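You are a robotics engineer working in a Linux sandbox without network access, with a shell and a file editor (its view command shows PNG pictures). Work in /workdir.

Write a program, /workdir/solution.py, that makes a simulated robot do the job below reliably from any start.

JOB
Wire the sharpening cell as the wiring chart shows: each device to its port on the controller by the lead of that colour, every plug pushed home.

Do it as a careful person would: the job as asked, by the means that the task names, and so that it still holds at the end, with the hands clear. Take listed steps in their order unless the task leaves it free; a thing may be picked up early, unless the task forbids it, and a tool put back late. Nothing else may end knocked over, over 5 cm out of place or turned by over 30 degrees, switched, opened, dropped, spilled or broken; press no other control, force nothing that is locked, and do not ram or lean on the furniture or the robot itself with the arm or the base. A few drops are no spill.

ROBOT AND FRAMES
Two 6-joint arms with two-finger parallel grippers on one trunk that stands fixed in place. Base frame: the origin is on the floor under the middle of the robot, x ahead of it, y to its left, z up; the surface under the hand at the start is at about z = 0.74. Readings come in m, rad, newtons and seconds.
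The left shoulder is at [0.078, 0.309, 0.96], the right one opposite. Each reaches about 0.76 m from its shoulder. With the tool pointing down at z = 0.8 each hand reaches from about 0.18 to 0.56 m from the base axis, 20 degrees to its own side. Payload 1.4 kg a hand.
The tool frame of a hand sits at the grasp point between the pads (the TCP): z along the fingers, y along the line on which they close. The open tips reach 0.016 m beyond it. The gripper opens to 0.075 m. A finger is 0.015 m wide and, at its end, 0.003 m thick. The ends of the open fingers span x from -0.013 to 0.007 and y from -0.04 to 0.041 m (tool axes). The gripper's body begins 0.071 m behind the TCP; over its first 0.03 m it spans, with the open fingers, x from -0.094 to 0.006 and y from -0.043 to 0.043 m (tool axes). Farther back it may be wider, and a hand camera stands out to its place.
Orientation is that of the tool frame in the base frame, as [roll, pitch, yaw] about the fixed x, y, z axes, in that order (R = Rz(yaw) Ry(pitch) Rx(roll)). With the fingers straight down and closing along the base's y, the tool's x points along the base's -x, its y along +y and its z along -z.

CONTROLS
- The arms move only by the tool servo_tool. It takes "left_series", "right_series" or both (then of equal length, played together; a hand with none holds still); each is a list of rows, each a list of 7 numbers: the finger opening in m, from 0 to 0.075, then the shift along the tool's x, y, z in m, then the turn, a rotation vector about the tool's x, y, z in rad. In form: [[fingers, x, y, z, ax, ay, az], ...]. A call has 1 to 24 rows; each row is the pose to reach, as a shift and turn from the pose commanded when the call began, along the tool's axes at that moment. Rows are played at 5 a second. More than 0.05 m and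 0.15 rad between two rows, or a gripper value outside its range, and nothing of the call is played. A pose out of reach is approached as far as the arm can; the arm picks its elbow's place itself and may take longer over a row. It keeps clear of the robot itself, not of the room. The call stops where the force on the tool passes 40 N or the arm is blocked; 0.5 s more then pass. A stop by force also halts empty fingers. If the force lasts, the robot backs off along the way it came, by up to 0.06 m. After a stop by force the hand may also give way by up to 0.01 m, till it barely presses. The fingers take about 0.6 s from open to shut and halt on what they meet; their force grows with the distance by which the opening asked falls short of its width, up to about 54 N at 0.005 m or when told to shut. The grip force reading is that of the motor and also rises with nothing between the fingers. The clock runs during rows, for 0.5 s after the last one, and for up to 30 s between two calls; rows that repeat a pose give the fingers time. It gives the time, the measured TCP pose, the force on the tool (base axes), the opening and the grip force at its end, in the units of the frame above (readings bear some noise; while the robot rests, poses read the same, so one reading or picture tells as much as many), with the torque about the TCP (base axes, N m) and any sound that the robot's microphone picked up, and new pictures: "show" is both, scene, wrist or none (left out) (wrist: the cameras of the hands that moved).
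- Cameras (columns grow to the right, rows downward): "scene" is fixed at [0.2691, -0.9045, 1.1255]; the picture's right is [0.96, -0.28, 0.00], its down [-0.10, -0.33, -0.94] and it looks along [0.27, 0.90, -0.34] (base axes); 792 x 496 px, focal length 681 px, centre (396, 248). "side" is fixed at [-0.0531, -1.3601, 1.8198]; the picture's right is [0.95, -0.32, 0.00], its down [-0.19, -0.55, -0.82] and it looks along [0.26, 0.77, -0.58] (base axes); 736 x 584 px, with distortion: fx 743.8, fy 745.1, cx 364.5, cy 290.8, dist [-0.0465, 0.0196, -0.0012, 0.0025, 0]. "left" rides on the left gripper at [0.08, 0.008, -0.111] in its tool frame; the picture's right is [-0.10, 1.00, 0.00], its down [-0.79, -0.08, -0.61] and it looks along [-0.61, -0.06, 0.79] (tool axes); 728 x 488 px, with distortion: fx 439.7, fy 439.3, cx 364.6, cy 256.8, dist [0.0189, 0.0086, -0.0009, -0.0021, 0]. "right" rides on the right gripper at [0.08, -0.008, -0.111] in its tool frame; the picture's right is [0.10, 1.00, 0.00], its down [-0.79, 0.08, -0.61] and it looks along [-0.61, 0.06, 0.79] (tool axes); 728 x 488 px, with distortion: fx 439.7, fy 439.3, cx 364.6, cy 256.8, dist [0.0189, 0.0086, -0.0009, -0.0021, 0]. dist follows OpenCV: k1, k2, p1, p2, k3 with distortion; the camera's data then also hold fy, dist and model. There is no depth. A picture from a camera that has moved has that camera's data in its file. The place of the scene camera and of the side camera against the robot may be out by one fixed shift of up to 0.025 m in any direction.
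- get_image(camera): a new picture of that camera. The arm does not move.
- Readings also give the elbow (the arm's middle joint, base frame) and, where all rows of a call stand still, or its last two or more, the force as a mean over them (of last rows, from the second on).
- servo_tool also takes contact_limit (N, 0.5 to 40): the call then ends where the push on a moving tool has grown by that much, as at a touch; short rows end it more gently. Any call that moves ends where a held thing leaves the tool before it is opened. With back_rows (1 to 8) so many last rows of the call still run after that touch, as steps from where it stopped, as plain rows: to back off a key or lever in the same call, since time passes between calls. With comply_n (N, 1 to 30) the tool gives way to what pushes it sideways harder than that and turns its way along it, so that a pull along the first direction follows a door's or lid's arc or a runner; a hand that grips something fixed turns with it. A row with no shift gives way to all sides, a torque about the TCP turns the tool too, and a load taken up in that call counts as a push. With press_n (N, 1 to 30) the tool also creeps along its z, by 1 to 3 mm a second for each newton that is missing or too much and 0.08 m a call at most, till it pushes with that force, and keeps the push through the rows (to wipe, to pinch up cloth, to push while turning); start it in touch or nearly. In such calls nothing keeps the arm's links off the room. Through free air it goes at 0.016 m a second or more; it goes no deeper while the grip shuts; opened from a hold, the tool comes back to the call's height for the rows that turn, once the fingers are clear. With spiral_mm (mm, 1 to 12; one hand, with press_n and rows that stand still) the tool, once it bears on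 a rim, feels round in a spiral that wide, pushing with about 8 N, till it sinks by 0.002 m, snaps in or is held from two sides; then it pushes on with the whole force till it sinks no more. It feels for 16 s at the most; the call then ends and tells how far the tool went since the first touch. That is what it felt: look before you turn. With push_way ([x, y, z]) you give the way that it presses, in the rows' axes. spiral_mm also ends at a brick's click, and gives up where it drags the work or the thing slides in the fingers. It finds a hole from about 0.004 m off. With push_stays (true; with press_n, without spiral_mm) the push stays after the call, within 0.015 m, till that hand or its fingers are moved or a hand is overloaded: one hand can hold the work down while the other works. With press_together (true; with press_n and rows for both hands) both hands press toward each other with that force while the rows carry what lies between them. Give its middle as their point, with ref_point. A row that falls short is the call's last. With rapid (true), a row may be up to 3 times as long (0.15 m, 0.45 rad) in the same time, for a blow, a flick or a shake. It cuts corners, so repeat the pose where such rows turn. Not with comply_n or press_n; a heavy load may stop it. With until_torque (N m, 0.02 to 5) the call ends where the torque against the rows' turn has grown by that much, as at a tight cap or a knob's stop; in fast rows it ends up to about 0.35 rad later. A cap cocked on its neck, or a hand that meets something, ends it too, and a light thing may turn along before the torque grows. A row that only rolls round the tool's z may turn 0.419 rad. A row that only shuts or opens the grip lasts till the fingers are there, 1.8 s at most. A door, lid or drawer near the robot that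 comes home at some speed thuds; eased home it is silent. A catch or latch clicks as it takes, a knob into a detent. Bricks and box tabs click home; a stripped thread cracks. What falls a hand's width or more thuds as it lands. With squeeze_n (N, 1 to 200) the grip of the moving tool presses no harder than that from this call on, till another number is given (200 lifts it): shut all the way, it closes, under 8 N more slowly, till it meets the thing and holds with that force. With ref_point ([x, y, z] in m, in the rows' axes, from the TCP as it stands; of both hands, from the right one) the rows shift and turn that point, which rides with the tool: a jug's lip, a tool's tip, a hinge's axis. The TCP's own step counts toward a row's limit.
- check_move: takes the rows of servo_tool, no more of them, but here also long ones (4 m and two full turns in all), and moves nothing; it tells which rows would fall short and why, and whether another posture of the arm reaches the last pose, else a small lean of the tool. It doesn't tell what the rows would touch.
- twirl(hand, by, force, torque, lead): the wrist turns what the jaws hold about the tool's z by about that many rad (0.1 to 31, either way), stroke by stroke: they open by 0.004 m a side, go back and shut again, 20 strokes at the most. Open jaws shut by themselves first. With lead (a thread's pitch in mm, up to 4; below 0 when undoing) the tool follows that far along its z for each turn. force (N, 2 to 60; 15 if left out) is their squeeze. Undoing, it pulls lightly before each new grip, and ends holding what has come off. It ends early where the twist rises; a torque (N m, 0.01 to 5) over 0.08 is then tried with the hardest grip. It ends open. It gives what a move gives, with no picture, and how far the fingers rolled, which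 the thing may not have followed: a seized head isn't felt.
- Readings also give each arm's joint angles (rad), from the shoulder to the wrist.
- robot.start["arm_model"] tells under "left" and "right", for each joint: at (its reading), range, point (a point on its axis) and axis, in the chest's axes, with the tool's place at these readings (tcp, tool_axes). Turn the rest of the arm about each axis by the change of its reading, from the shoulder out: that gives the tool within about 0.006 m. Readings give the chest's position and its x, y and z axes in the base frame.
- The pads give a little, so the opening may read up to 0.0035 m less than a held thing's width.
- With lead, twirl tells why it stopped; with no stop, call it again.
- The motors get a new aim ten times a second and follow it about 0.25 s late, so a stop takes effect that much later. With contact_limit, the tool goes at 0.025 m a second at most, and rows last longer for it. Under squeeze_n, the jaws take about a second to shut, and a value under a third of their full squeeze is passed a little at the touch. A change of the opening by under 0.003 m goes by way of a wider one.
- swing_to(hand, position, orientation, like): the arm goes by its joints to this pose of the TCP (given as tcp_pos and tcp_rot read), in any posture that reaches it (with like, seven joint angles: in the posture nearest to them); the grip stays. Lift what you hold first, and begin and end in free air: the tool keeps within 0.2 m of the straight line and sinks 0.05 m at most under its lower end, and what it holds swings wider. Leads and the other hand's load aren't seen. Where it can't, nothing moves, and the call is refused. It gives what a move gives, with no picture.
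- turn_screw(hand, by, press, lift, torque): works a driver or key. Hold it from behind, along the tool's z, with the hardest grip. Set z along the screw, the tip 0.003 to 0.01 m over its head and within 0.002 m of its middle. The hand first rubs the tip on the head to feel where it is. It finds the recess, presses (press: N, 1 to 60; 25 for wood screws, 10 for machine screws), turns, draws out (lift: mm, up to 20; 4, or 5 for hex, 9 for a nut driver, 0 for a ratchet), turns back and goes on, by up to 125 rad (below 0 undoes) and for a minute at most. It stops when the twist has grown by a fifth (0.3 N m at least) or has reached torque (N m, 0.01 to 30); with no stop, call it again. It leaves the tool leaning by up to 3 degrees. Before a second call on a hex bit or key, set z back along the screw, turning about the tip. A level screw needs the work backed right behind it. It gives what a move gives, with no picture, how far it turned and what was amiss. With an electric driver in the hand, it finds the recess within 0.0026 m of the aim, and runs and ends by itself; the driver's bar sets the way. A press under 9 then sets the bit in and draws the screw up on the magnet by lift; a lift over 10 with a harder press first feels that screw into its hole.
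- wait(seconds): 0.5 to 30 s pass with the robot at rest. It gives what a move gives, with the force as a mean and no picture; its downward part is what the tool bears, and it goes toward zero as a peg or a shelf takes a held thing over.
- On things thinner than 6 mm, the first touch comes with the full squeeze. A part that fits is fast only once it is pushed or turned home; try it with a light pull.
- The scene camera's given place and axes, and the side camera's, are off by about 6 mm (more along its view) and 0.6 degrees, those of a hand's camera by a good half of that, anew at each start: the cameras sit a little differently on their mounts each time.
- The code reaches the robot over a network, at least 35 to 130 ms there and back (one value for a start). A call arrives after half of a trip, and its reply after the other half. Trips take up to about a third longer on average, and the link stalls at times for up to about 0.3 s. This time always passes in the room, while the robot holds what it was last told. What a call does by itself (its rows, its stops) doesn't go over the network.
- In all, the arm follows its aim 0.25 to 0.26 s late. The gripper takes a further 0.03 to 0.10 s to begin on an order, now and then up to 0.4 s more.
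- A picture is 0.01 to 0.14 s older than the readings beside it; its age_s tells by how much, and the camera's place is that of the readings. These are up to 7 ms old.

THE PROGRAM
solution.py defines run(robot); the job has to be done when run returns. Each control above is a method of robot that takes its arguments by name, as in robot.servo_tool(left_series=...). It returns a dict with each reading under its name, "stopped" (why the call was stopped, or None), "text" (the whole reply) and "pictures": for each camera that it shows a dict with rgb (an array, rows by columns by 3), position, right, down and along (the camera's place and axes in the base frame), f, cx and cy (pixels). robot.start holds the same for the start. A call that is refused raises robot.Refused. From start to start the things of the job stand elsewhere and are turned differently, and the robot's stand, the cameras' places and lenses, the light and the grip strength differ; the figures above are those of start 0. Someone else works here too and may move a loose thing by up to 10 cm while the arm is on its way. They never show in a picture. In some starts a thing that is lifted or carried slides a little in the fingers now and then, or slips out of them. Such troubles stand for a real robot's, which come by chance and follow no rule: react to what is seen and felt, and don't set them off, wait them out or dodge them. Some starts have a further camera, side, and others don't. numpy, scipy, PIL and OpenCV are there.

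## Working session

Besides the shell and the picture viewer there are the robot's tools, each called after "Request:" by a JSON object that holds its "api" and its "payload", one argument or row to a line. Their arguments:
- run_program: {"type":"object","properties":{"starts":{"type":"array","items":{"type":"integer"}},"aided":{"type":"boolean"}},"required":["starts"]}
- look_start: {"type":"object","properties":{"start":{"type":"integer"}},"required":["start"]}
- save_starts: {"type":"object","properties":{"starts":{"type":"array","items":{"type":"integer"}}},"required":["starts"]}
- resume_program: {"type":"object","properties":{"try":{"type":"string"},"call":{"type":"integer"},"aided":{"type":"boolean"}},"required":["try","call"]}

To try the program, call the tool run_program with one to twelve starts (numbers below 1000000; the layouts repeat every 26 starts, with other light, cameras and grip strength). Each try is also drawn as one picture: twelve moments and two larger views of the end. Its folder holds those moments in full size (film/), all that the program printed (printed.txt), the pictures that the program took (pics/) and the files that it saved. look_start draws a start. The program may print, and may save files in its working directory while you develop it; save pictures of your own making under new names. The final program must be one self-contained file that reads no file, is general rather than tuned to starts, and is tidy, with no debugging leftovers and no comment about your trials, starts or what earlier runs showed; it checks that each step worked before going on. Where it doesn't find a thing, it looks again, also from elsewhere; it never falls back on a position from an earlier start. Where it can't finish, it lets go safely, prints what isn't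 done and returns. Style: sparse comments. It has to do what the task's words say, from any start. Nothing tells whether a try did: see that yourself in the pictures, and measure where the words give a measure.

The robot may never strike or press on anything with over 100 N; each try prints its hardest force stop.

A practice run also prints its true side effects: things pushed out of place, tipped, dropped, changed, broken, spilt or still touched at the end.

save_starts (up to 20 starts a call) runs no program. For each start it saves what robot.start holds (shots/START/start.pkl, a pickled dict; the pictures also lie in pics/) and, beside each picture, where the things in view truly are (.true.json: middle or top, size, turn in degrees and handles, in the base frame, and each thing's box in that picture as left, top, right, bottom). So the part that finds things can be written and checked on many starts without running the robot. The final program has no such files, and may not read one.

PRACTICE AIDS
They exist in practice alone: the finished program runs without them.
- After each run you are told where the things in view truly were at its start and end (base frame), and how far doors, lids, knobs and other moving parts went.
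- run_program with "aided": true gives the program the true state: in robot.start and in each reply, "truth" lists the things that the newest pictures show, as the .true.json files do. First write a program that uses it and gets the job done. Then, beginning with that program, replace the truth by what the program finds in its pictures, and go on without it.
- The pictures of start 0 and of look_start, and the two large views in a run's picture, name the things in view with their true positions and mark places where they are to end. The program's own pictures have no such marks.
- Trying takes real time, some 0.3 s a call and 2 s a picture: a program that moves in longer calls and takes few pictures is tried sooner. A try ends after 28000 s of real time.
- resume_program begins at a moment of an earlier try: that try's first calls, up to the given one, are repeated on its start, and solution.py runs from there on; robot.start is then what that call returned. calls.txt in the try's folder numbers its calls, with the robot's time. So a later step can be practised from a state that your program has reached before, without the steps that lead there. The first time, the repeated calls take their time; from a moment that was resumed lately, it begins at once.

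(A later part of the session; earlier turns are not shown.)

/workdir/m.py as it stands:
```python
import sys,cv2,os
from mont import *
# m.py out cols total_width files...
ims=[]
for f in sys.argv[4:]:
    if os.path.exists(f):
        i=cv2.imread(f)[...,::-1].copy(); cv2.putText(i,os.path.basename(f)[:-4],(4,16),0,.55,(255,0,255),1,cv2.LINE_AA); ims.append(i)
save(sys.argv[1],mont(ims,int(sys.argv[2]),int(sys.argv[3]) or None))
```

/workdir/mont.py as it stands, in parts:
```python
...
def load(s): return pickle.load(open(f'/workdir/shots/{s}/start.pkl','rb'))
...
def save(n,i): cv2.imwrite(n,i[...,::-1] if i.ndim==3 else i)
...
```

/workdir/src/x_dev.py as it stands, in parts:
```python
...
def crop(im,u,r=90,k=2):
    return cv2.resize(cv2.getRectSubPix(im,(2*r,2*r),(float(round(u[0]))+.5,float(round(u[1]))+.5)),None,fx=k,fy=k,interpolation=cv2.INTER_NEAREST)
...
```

Request:
{"api": "run_program", "payload": {
  "starts": [1048,1049,1050,1051,1052,1053,1054,1055,1057,1058,1059,1060]
}}

```text
start 1048: the program ran to its end; ended at 1458 s after 1048 calls; force stops 2, the hardest at 73 N; side effects: none; picture: runs/046_start1048/film.png
truly, at the start (base frame, m): blue lead middle [0.641, 0.09, 0.744]; blue plug middle [0.592, 0.21, 0.745], turned -127.0 degrees; blue plug middle [0.523, 0.089, 0.745], turned -127.0 degrees; yellow lead middle [0.673, 0.082, 0.743]; yellow plug middle [0.56, 0.149, 0.746], turned -92.0 degrees; yellow plug middle [0.575, 0.006, 0.747], turned -86.0 degrees; green lead middle [0.639, -0.057, 0.743]; green plug middle [0.513, -0.045, 0.746], turned -61.0 degrees; green plug middle [0.58, -0.169, 0.746], turned -63.0 degrees; red lead middle [0.658, -0.376, 0.743]; red plug middle [0.562, -0.298, 0.746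], turned -95.0 degrees; red plug middle [0.549, -0.437, 0.746], turned -95.0 degrees; door lever middle [0.139, 0.622, 1.021], turned to -0.0 degrees (shut 0.0, open 40.0)
truly, at the end (base frame, m): blue lead middle [0.445, 0.166, 0.804]; blue plug middle [0.404, 0.289, 0.784], turned 0.0 degrees; blue plug middle [0.405, 0.075, 0.784], turned 0.0 degrees; yellow lead middle [0.455, 0.052, 0.8]; yellow plug middle [0.405, 0.17, 0.783], turned -98.0 degrees; yellow plug middle [0.405, -0.051, 0.782], turned -82.0 degrees; green lead middle [0.454, -0.122, 0.814]; green plug middle [0.405, -0.009, 0.782], turned -11.0 degrees; green plug middle [0.405, -0.23, 0.782], turned 0.0 degrees; red lead middle [0.434, -0.258, 0.811]; red plug middle [0.405, -0.135, 0.784], turned -11.0 degrees; red plug middle [0.406, -0.35, 0.784], turned -1.0 degrees; door lever middle [0.139, 0.622, 1.021], turned to -0.0 degrees (shut 0.0, open 40.0)
truly, parts that move: door lever turns from 0 (shut) to 40 (open) degrees: -0 at the start, -0 to -0 on the way, -0 at the end
All four leads are plugged in.

start 1049: the program ran to its end; ended at 1321 s after 955 calls; force stops 0; side effects: none; picture: runs/046_start1049/film.png
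truly, at the start (base frame, m): blue lead middle [0.711, 0.321, 0.742]; blue plug middle [0.588, 0.334, 0.745], turned -62.0 degrees; blue plug middle [0.654, 0.211, 0.745], turned -62.0 degrees; yellow lead middle [0.652, 0.005, 0.743]; yellow plug middle [0.607, 0.123, 0.746], turned -125.0 degrees; yellow plug middle [0.526, 0.009, 0.746], turned -126.0 degrees; green lead middle [0.714, -0.12, 0.744]; green plug middle [0.621, -0.034, 0.746], turned -86.0 degrees; green plug middle [0.631, -0.174, 0.746], turned -86.0 degrees; red lead middle [0.664, -0.252, 0.743]; red plug middle [0.545, -0.218, 0.746], turned -72.0 degrees; red plug middle [0.588, -0.351, 0.746], turned -72.0 degrees; door lever middle [0.139, 0.622, 1.021], turned to -0.0 degrees (shut 0.0, open 40.0)
truly, at the end (base frame, m): blue lead middle [0.453, 0.18, 0.825]; blue plug middle [0.405, 0.29, 0.784], turned 180.0 degrees; blue plug middle [0.405, 0.075, 0.784], turned -178.0 degrees; yellow lead middle [0.449, 0.061, 0.827]; yellow plug middle [0.405, 0.17, 0.782], turned 170.0 degrees; yellow plug middle [0.405, -0.051, 0.782], turned -169.0 degrees; green lead middle [0.437, -0.122, 0.81]; green plug middle [0.405, -0.009, 0.782], turned -11.0 degrees; green plug middle [0.405, -0.23, 0.782], turned -90.0 degrees; red lead middle [0.43, -0.269, 0.806]; red plug middle [0.405, -0.35, 0.784], turned -89.0 degrees; red plug middle [0.405, -0.136, 0.784], turned -93.0 degrees; door lever middle [0.139, 0.622, 1.021], turned to -0.0 degrees (shut 0.0, open 40.0)
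truly, parts that move: door lever turns from 0 (shut) to 40 (open) degrees: -0 at the start, -0 to -0 on the way, -0 at the end
All four leads are plugged in.

start 1050: the program ran to its end; ended at 1263 s after 902 calls; force stops 0; side effects: none; picture: runs/046_start1050/film.png
truly, at the start (base frame, m): blue lead middle [0.646, 0.191, 0.742]; blue plug middle [0.577, 0.295, 0.745], turned -112.0 degrees; blue plug middle [0.524, 0.165, 0.745], turned -112.0 degrees; yellow lead middle [0.69, 0.05, 0.744]; yellow plug middle [0.597, 0.094, 0.746], turned -92.0 degrees; yellow plug middle [0.592, -0.046, 0.746], turned -92.0 degrees; green lead middle [0.65, -0.046, 0.743]; green plug middle [0.544, 0.022, 0.746], turned -89.0 degrees; green plug middle [0.546, -0.118, 0.746], turned -89.0 degrees; red lead middle [0.669, -0.202, 0.743]; red plug middle [0.545, -0.203, 0.746], turned -55.0 degrees; red plug middle [0.625, -0.318, 0.746], turned -55.0 degrees
truly, at the end (base frame, m): blue lead middle [0.417, 0.231, 0.876]; blue plug middle [0.405, 0.34, 0.784], turned 0.0 degrees; blue plug middle [0.405, 0.125, 0.784], turned -179.0 degrees; yellow lead middle [0.451, 0.1, 0.818]; yellow plug middle [0.405, 0.22, 0.782], turned -180.0 degrees; yellow plug middle [0.405, -0.001, 0.782], turned -139.0 degrees; green lead middle [0.444, -0.058, 0.803]; green plug middle [0.405, 0.041, 0.782], turned -60.0 degrees; green plug middle [0.405, -0.18, 0.782], turned -180.0 degrees; red lead middle [0.422, -0.206, 0.81]; red plug middle [0.405, -0.3, 0.784], turned 91.0 degrees; red plug middle [0.405, -0.086, 0.784], turned 0.0 degrees; door lever middle [0.139, 0.672, 1.021], turned to -0.0 degrees (shut 0.0, open 40.0)
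truly, parts that move: door lever turns from 0 (shut) to 40 (open) degrees: -0 at the start, -0 to -0 on the way, -0 at the end; socket switch turns from -7 (shut) to 7 (open) degrees: -7 at the start, -7 to -7 on the way, -7 at the end; second socket switch turns from -7 (shut) to 7 (open) degrees: 7 at the start, 7 to 7 on the way, 7 at the end
All four leads are plugged in.

start 1051: the program ran to its end; ended at 1262 s after 874 calls; force stops 0; side effects: none; picture: runs/046_start1051/film.png
truly, at the start (base frame, m): blue lead middle [0.626, 0.296, 0.742]; blue plug middle [0.533, 0.379, 0.745], turned -97.0 degrees; blue plug middle [0.516, 0.24, 0.745], turned -97.0 degrees; yellow lead middle [0.649, -0.018, 0.744]; yellow plug middle [0.54, 0.012, 0.746], turned -78.0 degrees; yellow plug middle [0.569, -0.125, 0.746], turned -78.0 degrees; green lead middle [0.565, -0.011, 0.743]; green plug middle [0.45, 0.042, 0.746], turned -81.0 degrees; green plug middle [0.472, -0.096, 0.746], turned -81.0 degrees; red lead middle [0.746, -0.248, 0.745]; red plug middle [0.624, -0.221, 0.746], turned -68.0 degrees; red plug middle [0.677, -0.351, 0.746], turned -68.0 degrees
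truly, at the end (base frame, m): blue lead middle [0.389, 0.172, 0.859]; blue plug middle [0.354, 0.289, 0.784], turned 1.0 degrees; blue plug middle [0.355, 0.075, 0.784], turned -178.0 degrees; yellow lead middle [0.399, 0.05, 0.792]; yellow plug middle [0.355, 0.17, 0.782], turned 80.0 degrees; yellow plug middle [0.355, -0.051, 0.782], turned -148.0 degrees; green lead middle [0.317, -0.122, 0.842]; green plug middle [0.355, -0.23, 0.781], turned 129.0 degrees; green plug middle [0.355, -0.009, 0.782], turned -170.0 degrees; red lead middle [0.337, -0.26, 0.818]; red plug middle [0.355, -0.135, 0.784], turned -9.0 degrees; red plug middle [0.355, -0.35, 0.784], turned -149.0 degrees; door lever middle [0.089, 0.622, 1.021], turned to -0.0 degrees (shut 0.0, open 40.0)
truly, parts that move: door lever turns from 0 (shut) to 40 (open) degrees: -0 at the start, -0 to -0 on the way, -0 at the end; socket switch turns from -7 (shut) to 7 (open) degrees: -7 at the start, -7 to -7 on the way, -7 at the end; second socket switch turns from -7 (shut) to 7 (open) degrees: 7 at the start, 7 to 7 on the way, 7 at the end
All four leads are plugged in.

start 1052: the program ran to its end; ended at 1314 s after 974 calls; force stops 0; side effects: none; picture: runs/046_start1052/film.png
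truly, at the start (base frame, m): blue lead middle [0.723, 0.125, 0.742]; blue plug middle [0.637, 0.214, 0.745], turned -102.0 degrees; blue plug middle [0.609, 0.077, 0.745], turned -102.0 degrees; yellow lead middle [0.693, -0.033, 0.743]; yellow plug middle [0.58, 0.024, 0.746], turned -82.0 degrees; yellow plug middle [0.6, -0.114, 0.746], turned -82.0 degrees; green lead middle [0.627, -0.205, 0.743]; green plug middle [0.514, -0.148, 0.746], turned -83.0 degrees; green plug middle [0.531, -0.287, 0.746], turned -83.0 degrees; red lead middle [0.68, -0.394, 0.743]; red plug middle [0.556, -0.398, 0.746], turned -54.0 degrees; red plug middle [0.638, -0.511, 0.746], turned -54.0 degrees; door lever middle [0.139, 0.522, 1.021], turned to -0.0 degrees (shut 0.0, open 40.0)
truly, at the end (base frame, m): blue lead middle [0.413, 0.09, 0.806]; blue plug middle [0.405, 0.19, 0.784], turned -1.0 degrees; blue plug middle [0.405, -0.025, 0.784], turned -180.0 degrees; yellow lead middle [0.447, -0.051, 0.817]; yellow plug middle [0.405, 0.07, 0.782], turned 79.0 degrees; yellow plug middle [0.405, -0.151, 0.782], turned -92.0 degrees; green lead middle [0.453, -0.226, 0.839]; green plug middle [0.405, -0.109, 0.782], turned -30.0 degrees; green plug middle [0.405, -0.33, 0.782], turned 96.0 degrees; red lead middle [0.401, -0.351, 0.828]; red plug middle [0.405, -0.235, 0.784], turned 159.0 degrees; red plug middle [0.405, -0.45, 0.784], turned 58.0 degrees; door lever middle [0.139, 0.522, 1.021], turned to -0.0 degrees (shut 0.0, open 40.0)
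truly, parts that move: door lever turns from 0 (shut) to 40 (open) degrees: -0 at the start, -0 to -0 on the way, -0 at the end
All four leads are plugged in.

start 1053: the program ran to its end; ended at 1236 s after 895 calls; force stops 0; side effects: none; picture: runs/046_start1053/film.png
truly, at the start (base frame, m): blue lead middle [0.613, 0.422, 0.742]; blue plug middle [0.491, 0.445, 0.745], turned -67.0 degrees; blue plug middle [0.547, 0.317, 0.745], turned -67.0 degrees; yellow lead middle [0.695, 0.134, 0.744]; yellow plug middle [0.573, 0.142, 0.746], turned -60.0 degrees; yellow plug middle [0.642, 0.021, 0.746], turned -60.0 degrees; green lead middle [0.663, -0.015, 0.743]; green plug middle [0.57, 0.071, 0.746], turned -99.0 degrees; green plug middle [0.548, -0.068, 0.746], turned -99.0 degrees; red lead middle [0.639, -0.295, 0.743]; red plug middle [0.543, -0.217, 0.746], turned -95.0 degrees; red plug middle [0.531, -0.357, 0.746], turned -95.0 degrees
truly, at the end (base frame, m): blue lead middle [0.411, 0.256, 0.802]; blue plug middle [0.405, 0.125, 0.784], turned 0.0 degrees; blue plug middle [0.405, 0.34, 0.784], turned -180.0 degrees; yellow lead middle [0.442, 0.09, 0.817]; yellow plug middle [0.405, 0.22, 0.782], turned 81.0 degrees; yellow plug middle [0.405, -0.001, 0.782], turned -142.0 degrees; green lead middle [0.452, -0.058, 0.821]; green plug middle [0.405, 0.041, 0.782], turned -50.0 degrees; green plug middle [0.405, -0.18, 0.782], turned 59.0 degrees; red lead middle [0.431, -0.205, 0.811]; red plug middle [0.405, -0.3, 0.784], turned -90.0 degrees; red plug middle [0.405, -0.085, 0.784], turned -10.0 degrees
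truly, parts that move: door lever turns from 0 (shut) to 40 (open) degrees: -0 at the start, -0 to -0 on the way, -0 at the end
All four leads are plugged in.

start 1054: the program ran to its end; ended at 1293 s after 935 calls; force stops 0; side effects: none; picture: runs/046_start1054/film.png
truly, at the start (base frame, m): blue lead middle [0.713, 0.153, 0.742]; blue plug middle [0.607, 0.219, 0.745], turned -87.0 degrees; blue plug middle [0.614, 0.079, 0.745], turned -87.0 degrees; yellow lead middle [0.711, -0.147, 0.745]; yellow plug middle [0.613, -0.067, 0.746], turned -95.0 degrees; yellow plug middle [0.6, -0.207, 0.746], turned -95.0 degrees; green lead middle [0.67, -0.168, 0.743]; green plug middle [0.556, -0.115, 0.746], turned -81.0 degrees; green plug middle [0.578, -0.254, 0.746], turned -81.0 degrees; red lead middle [0.73, -0.449, 0.743]; red plug middle [0.672, -0.339, 0.746], turned -118.0 degrees; red plug middle [0.606, -0.463, 0.746], turned -118.0 degrees; door lever middle [0.139, 0.522, 1.021], turned to -0.0 degrees (shut 0.0, open 40.0)
truly, at the end (base frame, m): blue lead middle [0.434, 0.063, 0.799]; blue plug middle [0.405, 0.19, 0.784], turned 0.0 degrees; blue plug middle [0.405, -0.025, 0.784], turned -179.0 degrees; yellow lead middle [0.447, -0.055, 0.81]; yellow plug middle [0.405, 0.07, 0.782], turned 81.0 degrees; yellow plug middle [0.405, -0.151, 0.782], turned -95.0 degrees; green lead middle [0.45, -0.215, 0.85]; green plug middle [0.405, -0.109, 0.782], turned -13.0 degrees; green plug middle [0.405, -0.33, 0.781], turned 180.0 degrees; red lead middle [0.439, -0.34, 0.855]; red plug middle [0.405, -0.45, 0.784], turned -179.0 degrees; red plug middle [0.405, -0.235, 0.784], turned 160.0 degrees; door lever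 middle [0.139, 0.522, 1.021], turned to -0.0 degrees (shut 0.0, open 40.0)
truly, parts that move: door lever turns from 0 (shut) to 40 (open) degrees: -0 at the start, -0 to -0 on the way, -0 at the end; socket switch turns from -7 (shut) to 7 (open) degrees: -7 at the start, -7 to -7 on the way, -7 at the end
All four leads are plugged in.

start 1055: the program ran to its end; ended at 1507 s after 1043 calls; force stops 0; side effects: none; picture: runs/046_start1055/film.png
truly, at the start (base frame, m): blue lead middle [0.713, 0.139, 0.744]; blue plug middle [0.616, 0.217, 0.745], turned -94.0 degrees; blue plug middle [0.606, 0.077, 0.745], turned -94.0 degrees; yellow lead middle [0.625, 0.077, 0.744]; yellow plug middle [0.511, 0.13, 0.746], turned -81.0 degrees; yellow plug middle [0.533, -0.008, 0.746], turned -80.0 degrees; green lead middle [0.622, -0.024, 0.743]; green plug middle [0.537, 0.069, 0.746], turned -104.0 degrees; green plug middle [0.503, -0.067, 0.746], turned -104.0 degrees; red lead middle [0.722, -0.336, 0.743]; red plug middle [0.638, -0.242, 0.746], turned -103.0 degrees; red plug middle [0.606, -0.378, 0.746], turned -103.0 degrees
truly, at the end (base frame, m): blue lead middle [0.394, 0.196, 0.802]; blue plug middle [0.355, 0.075, 0.784], turned -180.0 degrees; blue plug middle [0.355, 0.29, 0.784], turned 178.0 degrees; yellow lead middle [0.375, 0.048, 0.801]; yellow plug middle [0.355, 0.17, 0.782], turned 110.0 degrees; yellow plug middle [0.355, -0.051, 0.782], turned -150.0 degrees; green lead middle [0.368, -0.137, 0.818]; green plug middle [0.355, -0.009, 0.782], turned -51.0 degrees; green plug middle [0.355, -0.23, 0.782], turned 51.0 degrees; red lead middle [0.396, -0.25, 0.811]; red plug middle [0.355, -0.135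, 0.784], turned -20.0 degrees; red plug middle [0.355, -0.35, 0.784], turned 179.0 degrees; door lever middle [0.089, 0.622, 1.021], turned to -0.0 degrees (shut 0.0, open 40.0)
truly, parts that move: door lever turns from 0 (shut) to 40 (open) degrees: -0 at the start, -0 to -0 on the way, -0 at the end
All four leads are plugged in.

start 1057: the program ran to its end; ended at 1538 s after 1083 calls; force stops 0; side effects: none; picture: runs/046_start1057/film.png
truly, at the start (base frame, m): blue lead middle [0.72, 0.19, 0.742]; blue plug middle [0.666, 0.259, 0.745], turned -123.0 degrees; blue plug middle [0.589, 0.142, 0.745], turned -123.0 degrees; yellow lead middle [0.671, -0.041, 0.743]; yellow plug middle [0.591, 0.065, 0.747], turned -112.0 degrees; yellow plug middle [0.557, -0.069, 0.746], turned -115.0 degrees; green lead middle [0.673, -0.014, 0.744]; green plug middle [0.545, -0.001, 0.746], turned -64.0 degrees; green plug middle [0.608, -0.116, 0.746], turned -66.0 degrees; red lead middle [0.703, -0.305, 0.743]; red plug middle [0.605, -0.23, 0.746], turned -93.0 degrees; red plug middle [0.597, -0.369, 0.746], turned -93.0 degrees; door lever middle [0.139, 0.572, 1.021], turned to -0.0 degrees (shut 0.0, open 40.0); door middle [-0.15, 0.572, 0.999], turned to 0.0 degrees (shut 0.0, open 100.0)
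truly, at the end (base frame, m): blue lead middle [0.419, 0.145, 0.813]; blue plug middle [0.404, 0.025, 0.785], turned -180.0 degrees; blue plug middle [0.405, 0.239, 0.784], turned -1.0 degrees; yellow lead middle [0.449, 0.023, 0.819]; yellow plug middle [0.405, -0.101, 0.782], turned 19.0 degrees; yellow plug middle [0.405, 0.12, 0.782], turned -80.0 degrees; green lead middle [0.457, -0.163, 0.835]; green plug middle [0.405, -0.059, 0.782], turned -16.0 degrees; green plug middle [0.405, -0.28, 0.782], turned -89.0 degrees; red lead middle [0.457, -0.286, 0.814]; red plug middle [0.405, -0.185, 0.784], turned -40.0 degrees; red plug middle [0.405, -0.4, 0.784], turned 1.0 degrees; door lever middle [0.139, 0.572, 1.021], turned to -0.0 degrees (shut 0.0, open 40.0)
truly, parts that move: door lever turns from 0 (shut) to 40 (open) degrees: -0 at the start, -0 to -0 on the way, -0 at the end; door turns from 0 (shut) to 100 (open) degrees: 0 at the start, 0 to 0 on the way, 0 at the end
All four leads are plugged in.

start 1058: the program ran to its end; ended at 1191 s after 848 calls; force stops 0; side effects: none; picture: runs/046_start1058/film.png
truly, at the start (base frame, m): blue lead middle [0.647, 0.319, 0.742]; blue plug middle [0.556, 0.403, 0.745], turned -99.0 degrees; blue plug middle [0.535, 0.265, 0.745], turned -99.0 degrees; yellow lead middle [0.705, 0.058, 0.744]; yellow plug middle [0.646, 0.116, 0.746], turned -113.0 degrees; yellow plug middle [0.59, -0.012, 0.746], turned -113.0 degrees; green lead middle [0.68, -0.183, 0.743]; green plug middle [0.634, -0.066, 0.746], turned -125.0 degrees; green plug middle [0.554, -0.18, 0.746], turned -125.0 degrees; red lead middle [0.69, -0.35, 0.743]; red plug middle [0.605, -0.26, 0.746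], turned -103.0 degrees; red plug middle [0.574, -0.396, 0.746], turned -103.0 degrees
truly, at the end (base frame, m): blue lead middle [0.415, 0.19, 0.806]; blue plug middle [0.405, 0.29, 0.784], turned -179.0 degrees; blue plug middle [0.404, 0.075, 0.784], turned 2.0 degrees; yellow lead middle [0.45, 0.071, 0.834]; yellow plug middle [0.405, 0.17, 0.782], turned -150.0 degrees; yellow plug middle [0.405, -0.051, 0.782], turned -168.0 degrees; green lead middle [0.357, -0.13, 0.819]; green plug middle [0.405, -0.23, 0.782], turned 90.0 degrees; green plug middle [0.405, -0.009, 0.782], turned -143.0 degrees; red lead middle [0.418, -0.256, 0.819]; red plug middle [0.405, -0.35, 0.784], turned 179.0 degrees; red plug middle [0.405, -0.136, 0.784], turned -11.0 degrees; door lever middle [0.139, 0.622, 1.021], turned to -0.0 degrees (shut 0.0, open 40.0)
truly, parts that move: door lever turns from 0 (shut) to 40 (open) degrees: -0 at the start, -0 to -0 on the way, -0 at the end
All four leads are plugged in.

start 1059: the program ran to its end; ended at 1097 s after 815 calls; force stops 0; side effects: none; picture: runs/046_start1059/film.png
truly, at the start (base frame, m): blue lead middle [0.719, 0.196, 0.743]; blue plug middle [0.635, 0.248, 0.745], turned -100.0 degrees; blue plug middle [0.611, 0.11, 0.745], turned -100.0 degrees; yellow lead middle [0.647, 0.097, 0.744]; yellow plug middle [0.522, 0.113, 0.746], turned -63.0 degrees; yellow plug middle [0.584, -0.013, 0.747], turned -63.0 degrees; green lead middle [0.621, -0.031, 0.743]; green plug middle [0.527, 0.053, 0.746], turned -98.0 degrees; green plug middle [0.507, -0.086, 0.746], turned -98.0 degrees; red lead middle [0.661, -0.324, 0.743]; red plug middle [0.571, -0.238, 0.746], turned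 -99.0 degrees; red plug middle [0.548, -0.376, 0.746], turned -99.0 degrees; door lever middle [0.139, 0.622, 1.021], turned to -0.0 degrees (shut 0.0, open 40.0)
truly, at the end (base frame, m): blue lead middle [0.434, 0.202, 0.793]; blue plug middle [0.405, 0.29, 0.784], turned 179.0 degrees; blue plug middle [0.405, 0.075, 0.784], turned -178.0 degrees; yellow lead middle [0.449, 0.034, 0.803]; yellow plug middle [0.405, 0.17, 0.782], turned 78.0 degrees; yellow plug middle [0.405, -0.051, 0.782], turned -119.0 degrees; green lead middle [0.423, -0.114, 0.82]; green plug middle [0.405, -0.23, 0.782], turned 90.0 degrees; green plug middle [0.405, -0.009, 0.782], turned -152.0 degrees; red lead middle [0.442, -0.253, 0.835]; red plug middle [0.405, -0.35, 0.784], turned 179.0 degrees; red plug middle [0.405, -0.135, 0.784], turned -10.0 degrees; door lever middle [0.139, 0.622, 1.021], turned to -0.0 degrees (shut 0.0, open 40.0)
truly, parts that move: door lever turns from 0 (shut) to 40 (open) degrees: -0 at the start, -0 to -0 on the way, -0 at the end
All four leads are plugged in.

start 1060: the program ran to its end; ended at 1743 s after 1162 calls; force stops 0; side effects: none; picture: runs/046_start1060/film.png
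truly, at the start (base frame, m): blue lead middle [0.689, 0.321, 0.742]; blue plug middle [0.611, 0.418, 0.745], turned -107.0 degrees; blue plug middle [0.57, 0.284, 0.745], turned -107.0 degrees; yellow lead middle [0.694, 0.078, 0.743]; yellow plug middle [0.57, 0.084, 0.746], turned -61.0 degrees; yellow plug middle [0.638, -0.038, 0.746], turned -61.0 degrees; green lead middle [0.708, -0.069, 0.744]; green plug middle [0.599, 0.015, 0.746], turned -67.0 degrees; green plug middle [0.653, -0.114, 0.746], turned -67.0 degrees; red lead middle [0.654, -0.328, 0.743]; red plug middle [0.562, -0.244, 0.746], turned -98.0 degrees; red plug middle [0.542, -0.382, 0.746], turned -98.0 degrees
truly, at the end (base frame, m): blue lead middle [0.413, 0.229, 0.795]; blue plug middle [0.405, 0.125, 0.784], turned -180.0 degrees; blue plug middle [0.406, 0.34, 0.784], turned 0.0 degrees; yellow lead middle [0.36, 0.116, 0.835]; yellow plug middle [0.405, -0.001, 0.782], turned -36.0 degrees; yellow plug middle [0.405, 0.22, 0.782], turned -105.0 degrees; green lead middle [0.433, -0.095, 0.841]; green plug middle [0.405, 0.041, 0.782], turned -10.0 degrees; green plug middle [0.405, -0.18, 0.782], turned -30.0 degrees; red lead middle [0.449, -0.191, 0.823]; red plug middle [0.405, -0.085, 0.784], turned -8.0 degrees; red plug middle [0.405, -0.3, 0.784], turned 0.0 degrees; door lever middle [0.139, 0.672, 1.021], turned to -0.0 degrees (shut 0.0, open 40.0)
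truly, parts that move: door lever turns from 0 (shut) to 40 (open) degrees: -0 at the start, -0 to -0 on the way, -0 at the end
All four leads are plugged in.
```

```bash
cd /workdir; for r in runs/04[56]_*; do echo $r $(grep swing_to $r/calls.txt | cut -d' ' -f1 | tr '\n' ' '); done; grep -v -E "servo_tool$|get_image$|swing_to$" runs/046_start1048/calls.txt | head; ls runs/046_start1048/film; ls runs/046_start1048/pics/*.png | wc -l; grep -c get_image runs/046_start1048/calls.txt
```

```text
runs/045_start1037
runs/045_start1038
runs/045_start1039
runs/045_start1040
runs/045_start1041
runs/045_start1042
runs/045_start1043 439 440
runs/045_start1044
runs/045_start1045 760 761
runs/045_start1046
runs/045_start1047
runs/045_start1056
runs/046_start1048 383 384 443 444 1019 1020
runs/046_start1049 264 265 291 292
runs/046_start1050
runs/046_start1051
runs/046_start1052
runs/046_start1053
runs/046_start1054
runs/046_start1055
runs/046_start1057
runs/046_start1058
runs/046_start1059
runs/046_start1060
00_0s.png
01_53s.png
02_100s.png
03_144s.png
04_224s.png
05_343s.png
06_528s.png
07_686s.png
08_850s.png
09_993s.png
10_1222s.png
11_1458s.png
160
156
```

View /workdir/runs/046_start1048/film.png

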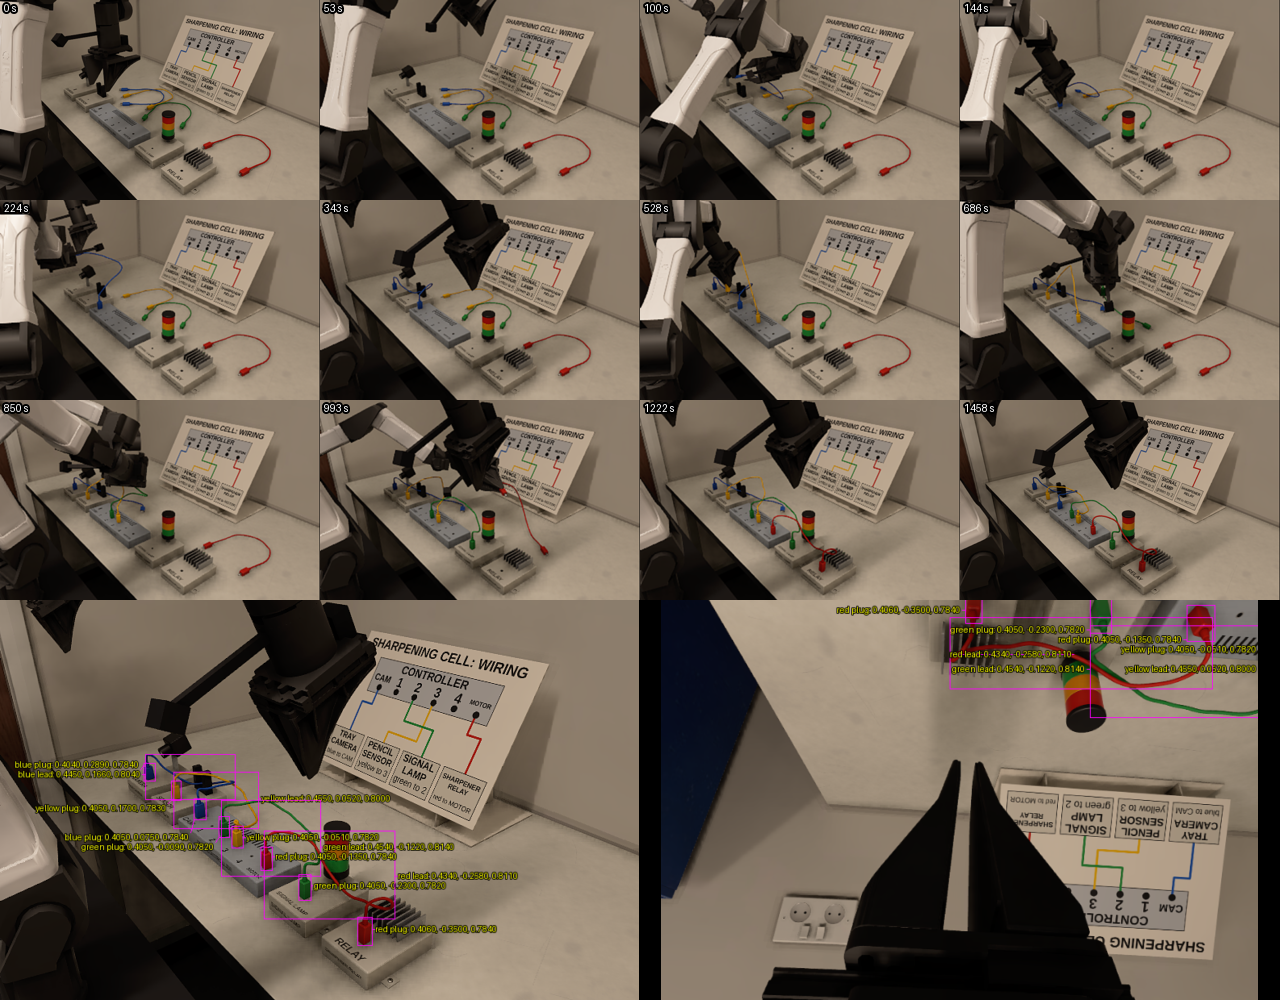

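```bash
cd /workdir && cat > tmp/near.py <<'E'
import sys,glob,subprocess
run=sys.argv[1]; out=sys.argv[2]; a,b=int(sys.argv[3]),int(sys.argv[4])
C=[l.split() for l in open(f'runs/{run}/calls.txt')]
calls=[int(c[0]) for c in C if c[-1]=='get_image']
files=sorted((f for f in glob.glob(f'runs/{run}/pics/*.png') if '/000_' not in f),key=lambda f:int(f.split('/')[-1].split('_')[0]))
sel=[(c,f) for c,f in zip(calls,files) if a<=c<=b]
print([(c,f.split('/')[-1]) for c,f in sel])
subprocess.run(['python3','m.py',out,'4','2000']+[f for _,f in sel])
E
python3 tmp/near.py 046_start1048 tmp/c.png 350 470; sed -n '372,390p;432,452p;1008,1026p' runs/046_start1048/calls.txt | tr '\n' ';' | sed 's/servo_tool//g'
```

```text
[(350, '394_right.png'), (358, '403_right.png'), (361, '406_right.png'), (377, '422_right.png'), (386, '432_right.png'), (389, '435_right.png'), (409, '456_right.png'), (451, '500_left.png'), (453, '502_left.png'), (455, '504_left.png'), (457, '506_left.png'), (459, '508_left.png'), (462, '511_left.png'), (464, '513_left.png'), (466, '516_left.png')]
372 520.1 s ;373 521.1 s ;374 522.1 s ;375 523.1 s ;376 524.9 s ;377 525.0 s get_image;378 526.8 s ;379 528.5 s ;380 532.3 s ;381 534.3 s ;382 538.7 s ;383 539.5 s swing_to;384 540.3 s swing_to;385 541.9 s ;386 542.0 s get_image;387 545.9 s ;388 546.9 s ;389 547.0 s get_image;390 549.0 s ;432 592.5 s ;433 593.7 s ;434 595.1 s ;435 596.7 s ;436 598.5 s ;437 602.4 s ;438 604.2 s ;439 606.0 s ;440 608.4 s ;441 612.2 s ;442 613.8 s ;443 614.6 s swing_to;444 615.4 s swing_to;445 617.8 s ;446 621.6 s ;447 625.5 s ;448 626.7 s ;449 628.7 s ;450 630.1 s ;451 630.1 s get_image;452 632.6 s ;1008 1398.9 s ;1009 1399.9 s ;1010 1400.9 s ;1011 1401.9 s ;1012 1402.9 s ;1013 1403.9 s ;1014 1404.9 s ;1015 1406.1 s ;1016 1407.3 s ;1017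 1408.3 s ;1018 1409.3 s ;1019 1410.2 s swing_to;1020 1411.0 s swing_to;1021 1412.6 s ;1022 1413.5 s ;1023 1414.6 s ;1024 1416.0 s ;1025 1417.6 s ;1026 1419.4 s ;
```

View /workdir/tmp/c.png

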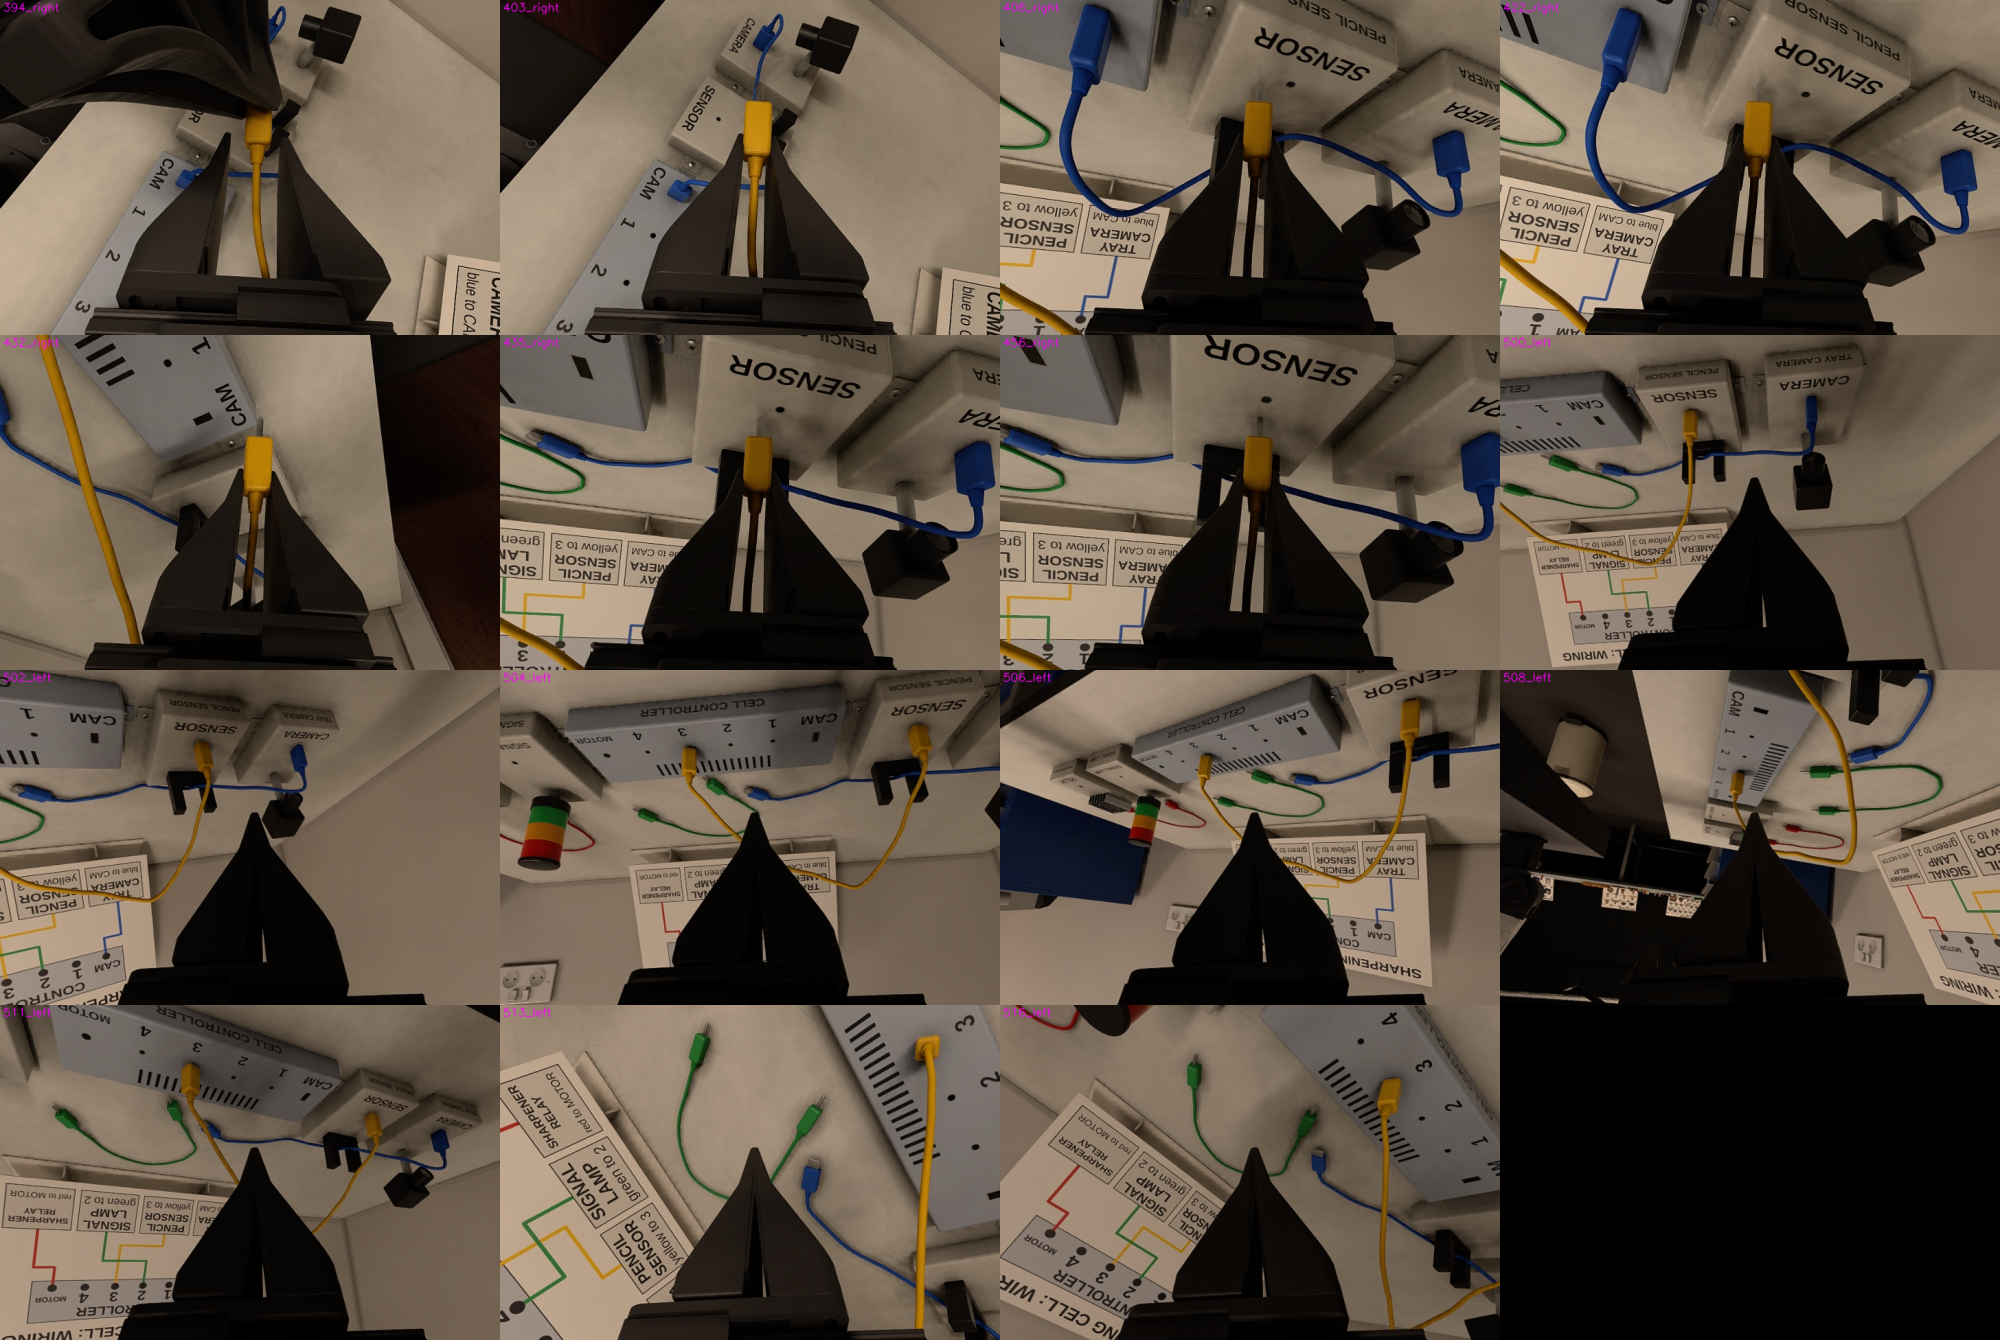

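```bash
cd /workdir && python3 - <<'E'
from PIL import Image,ImageEnhance
import json,numpy as np
im=Image.open('runs/046_start1048/film/06_528s.png').convert('RGB'); print(im.size)
w,h=im.size
a=np.array(im.crop((0,0,int(w*.62),int(h*.8))).resize((int(w*.62*3),int(h*.8*3)),Image.LANCZOS))/255.
Image.fromarray((a**.55*255).astype(np.uint8)).save('tmp/c.png')
for n in ('403','406','422','432','435','456'):
    p=json.load(open(f'runs/046_start1048/pics/{n}_right.json')); print(n,np.round(p['position'],3),np.round(p['along'],2),np.round(p['right'],2))
E
```

```text
(640, 400)
403 [ 0.389 -0.016  1.063] [ 0.22  0.49 -0.84] [0.84 0.34 0.42]
406 [0.276 0.114 0.879] [ 0.88  0.36 -0.32] [-0.37  0.93  0.03]
422 [0.277 0.109 0.888] [ 0.87  0.34 -0.36] [-0.38  0.93 -0.03]
432 [ 0.328 -0.021  0.962] [ 0.27  0.75 -0.6 ] [-0.9   0.41  0.1 ]
435 [0.27  0.141 0.877] [ 0.93  0.22 -0.31] [-0.21  0.98  0.04]
456 [0.284 0.15  0.865] [ 0.93  0.23 -0.28] [-0.23  0.97  0.06]
```

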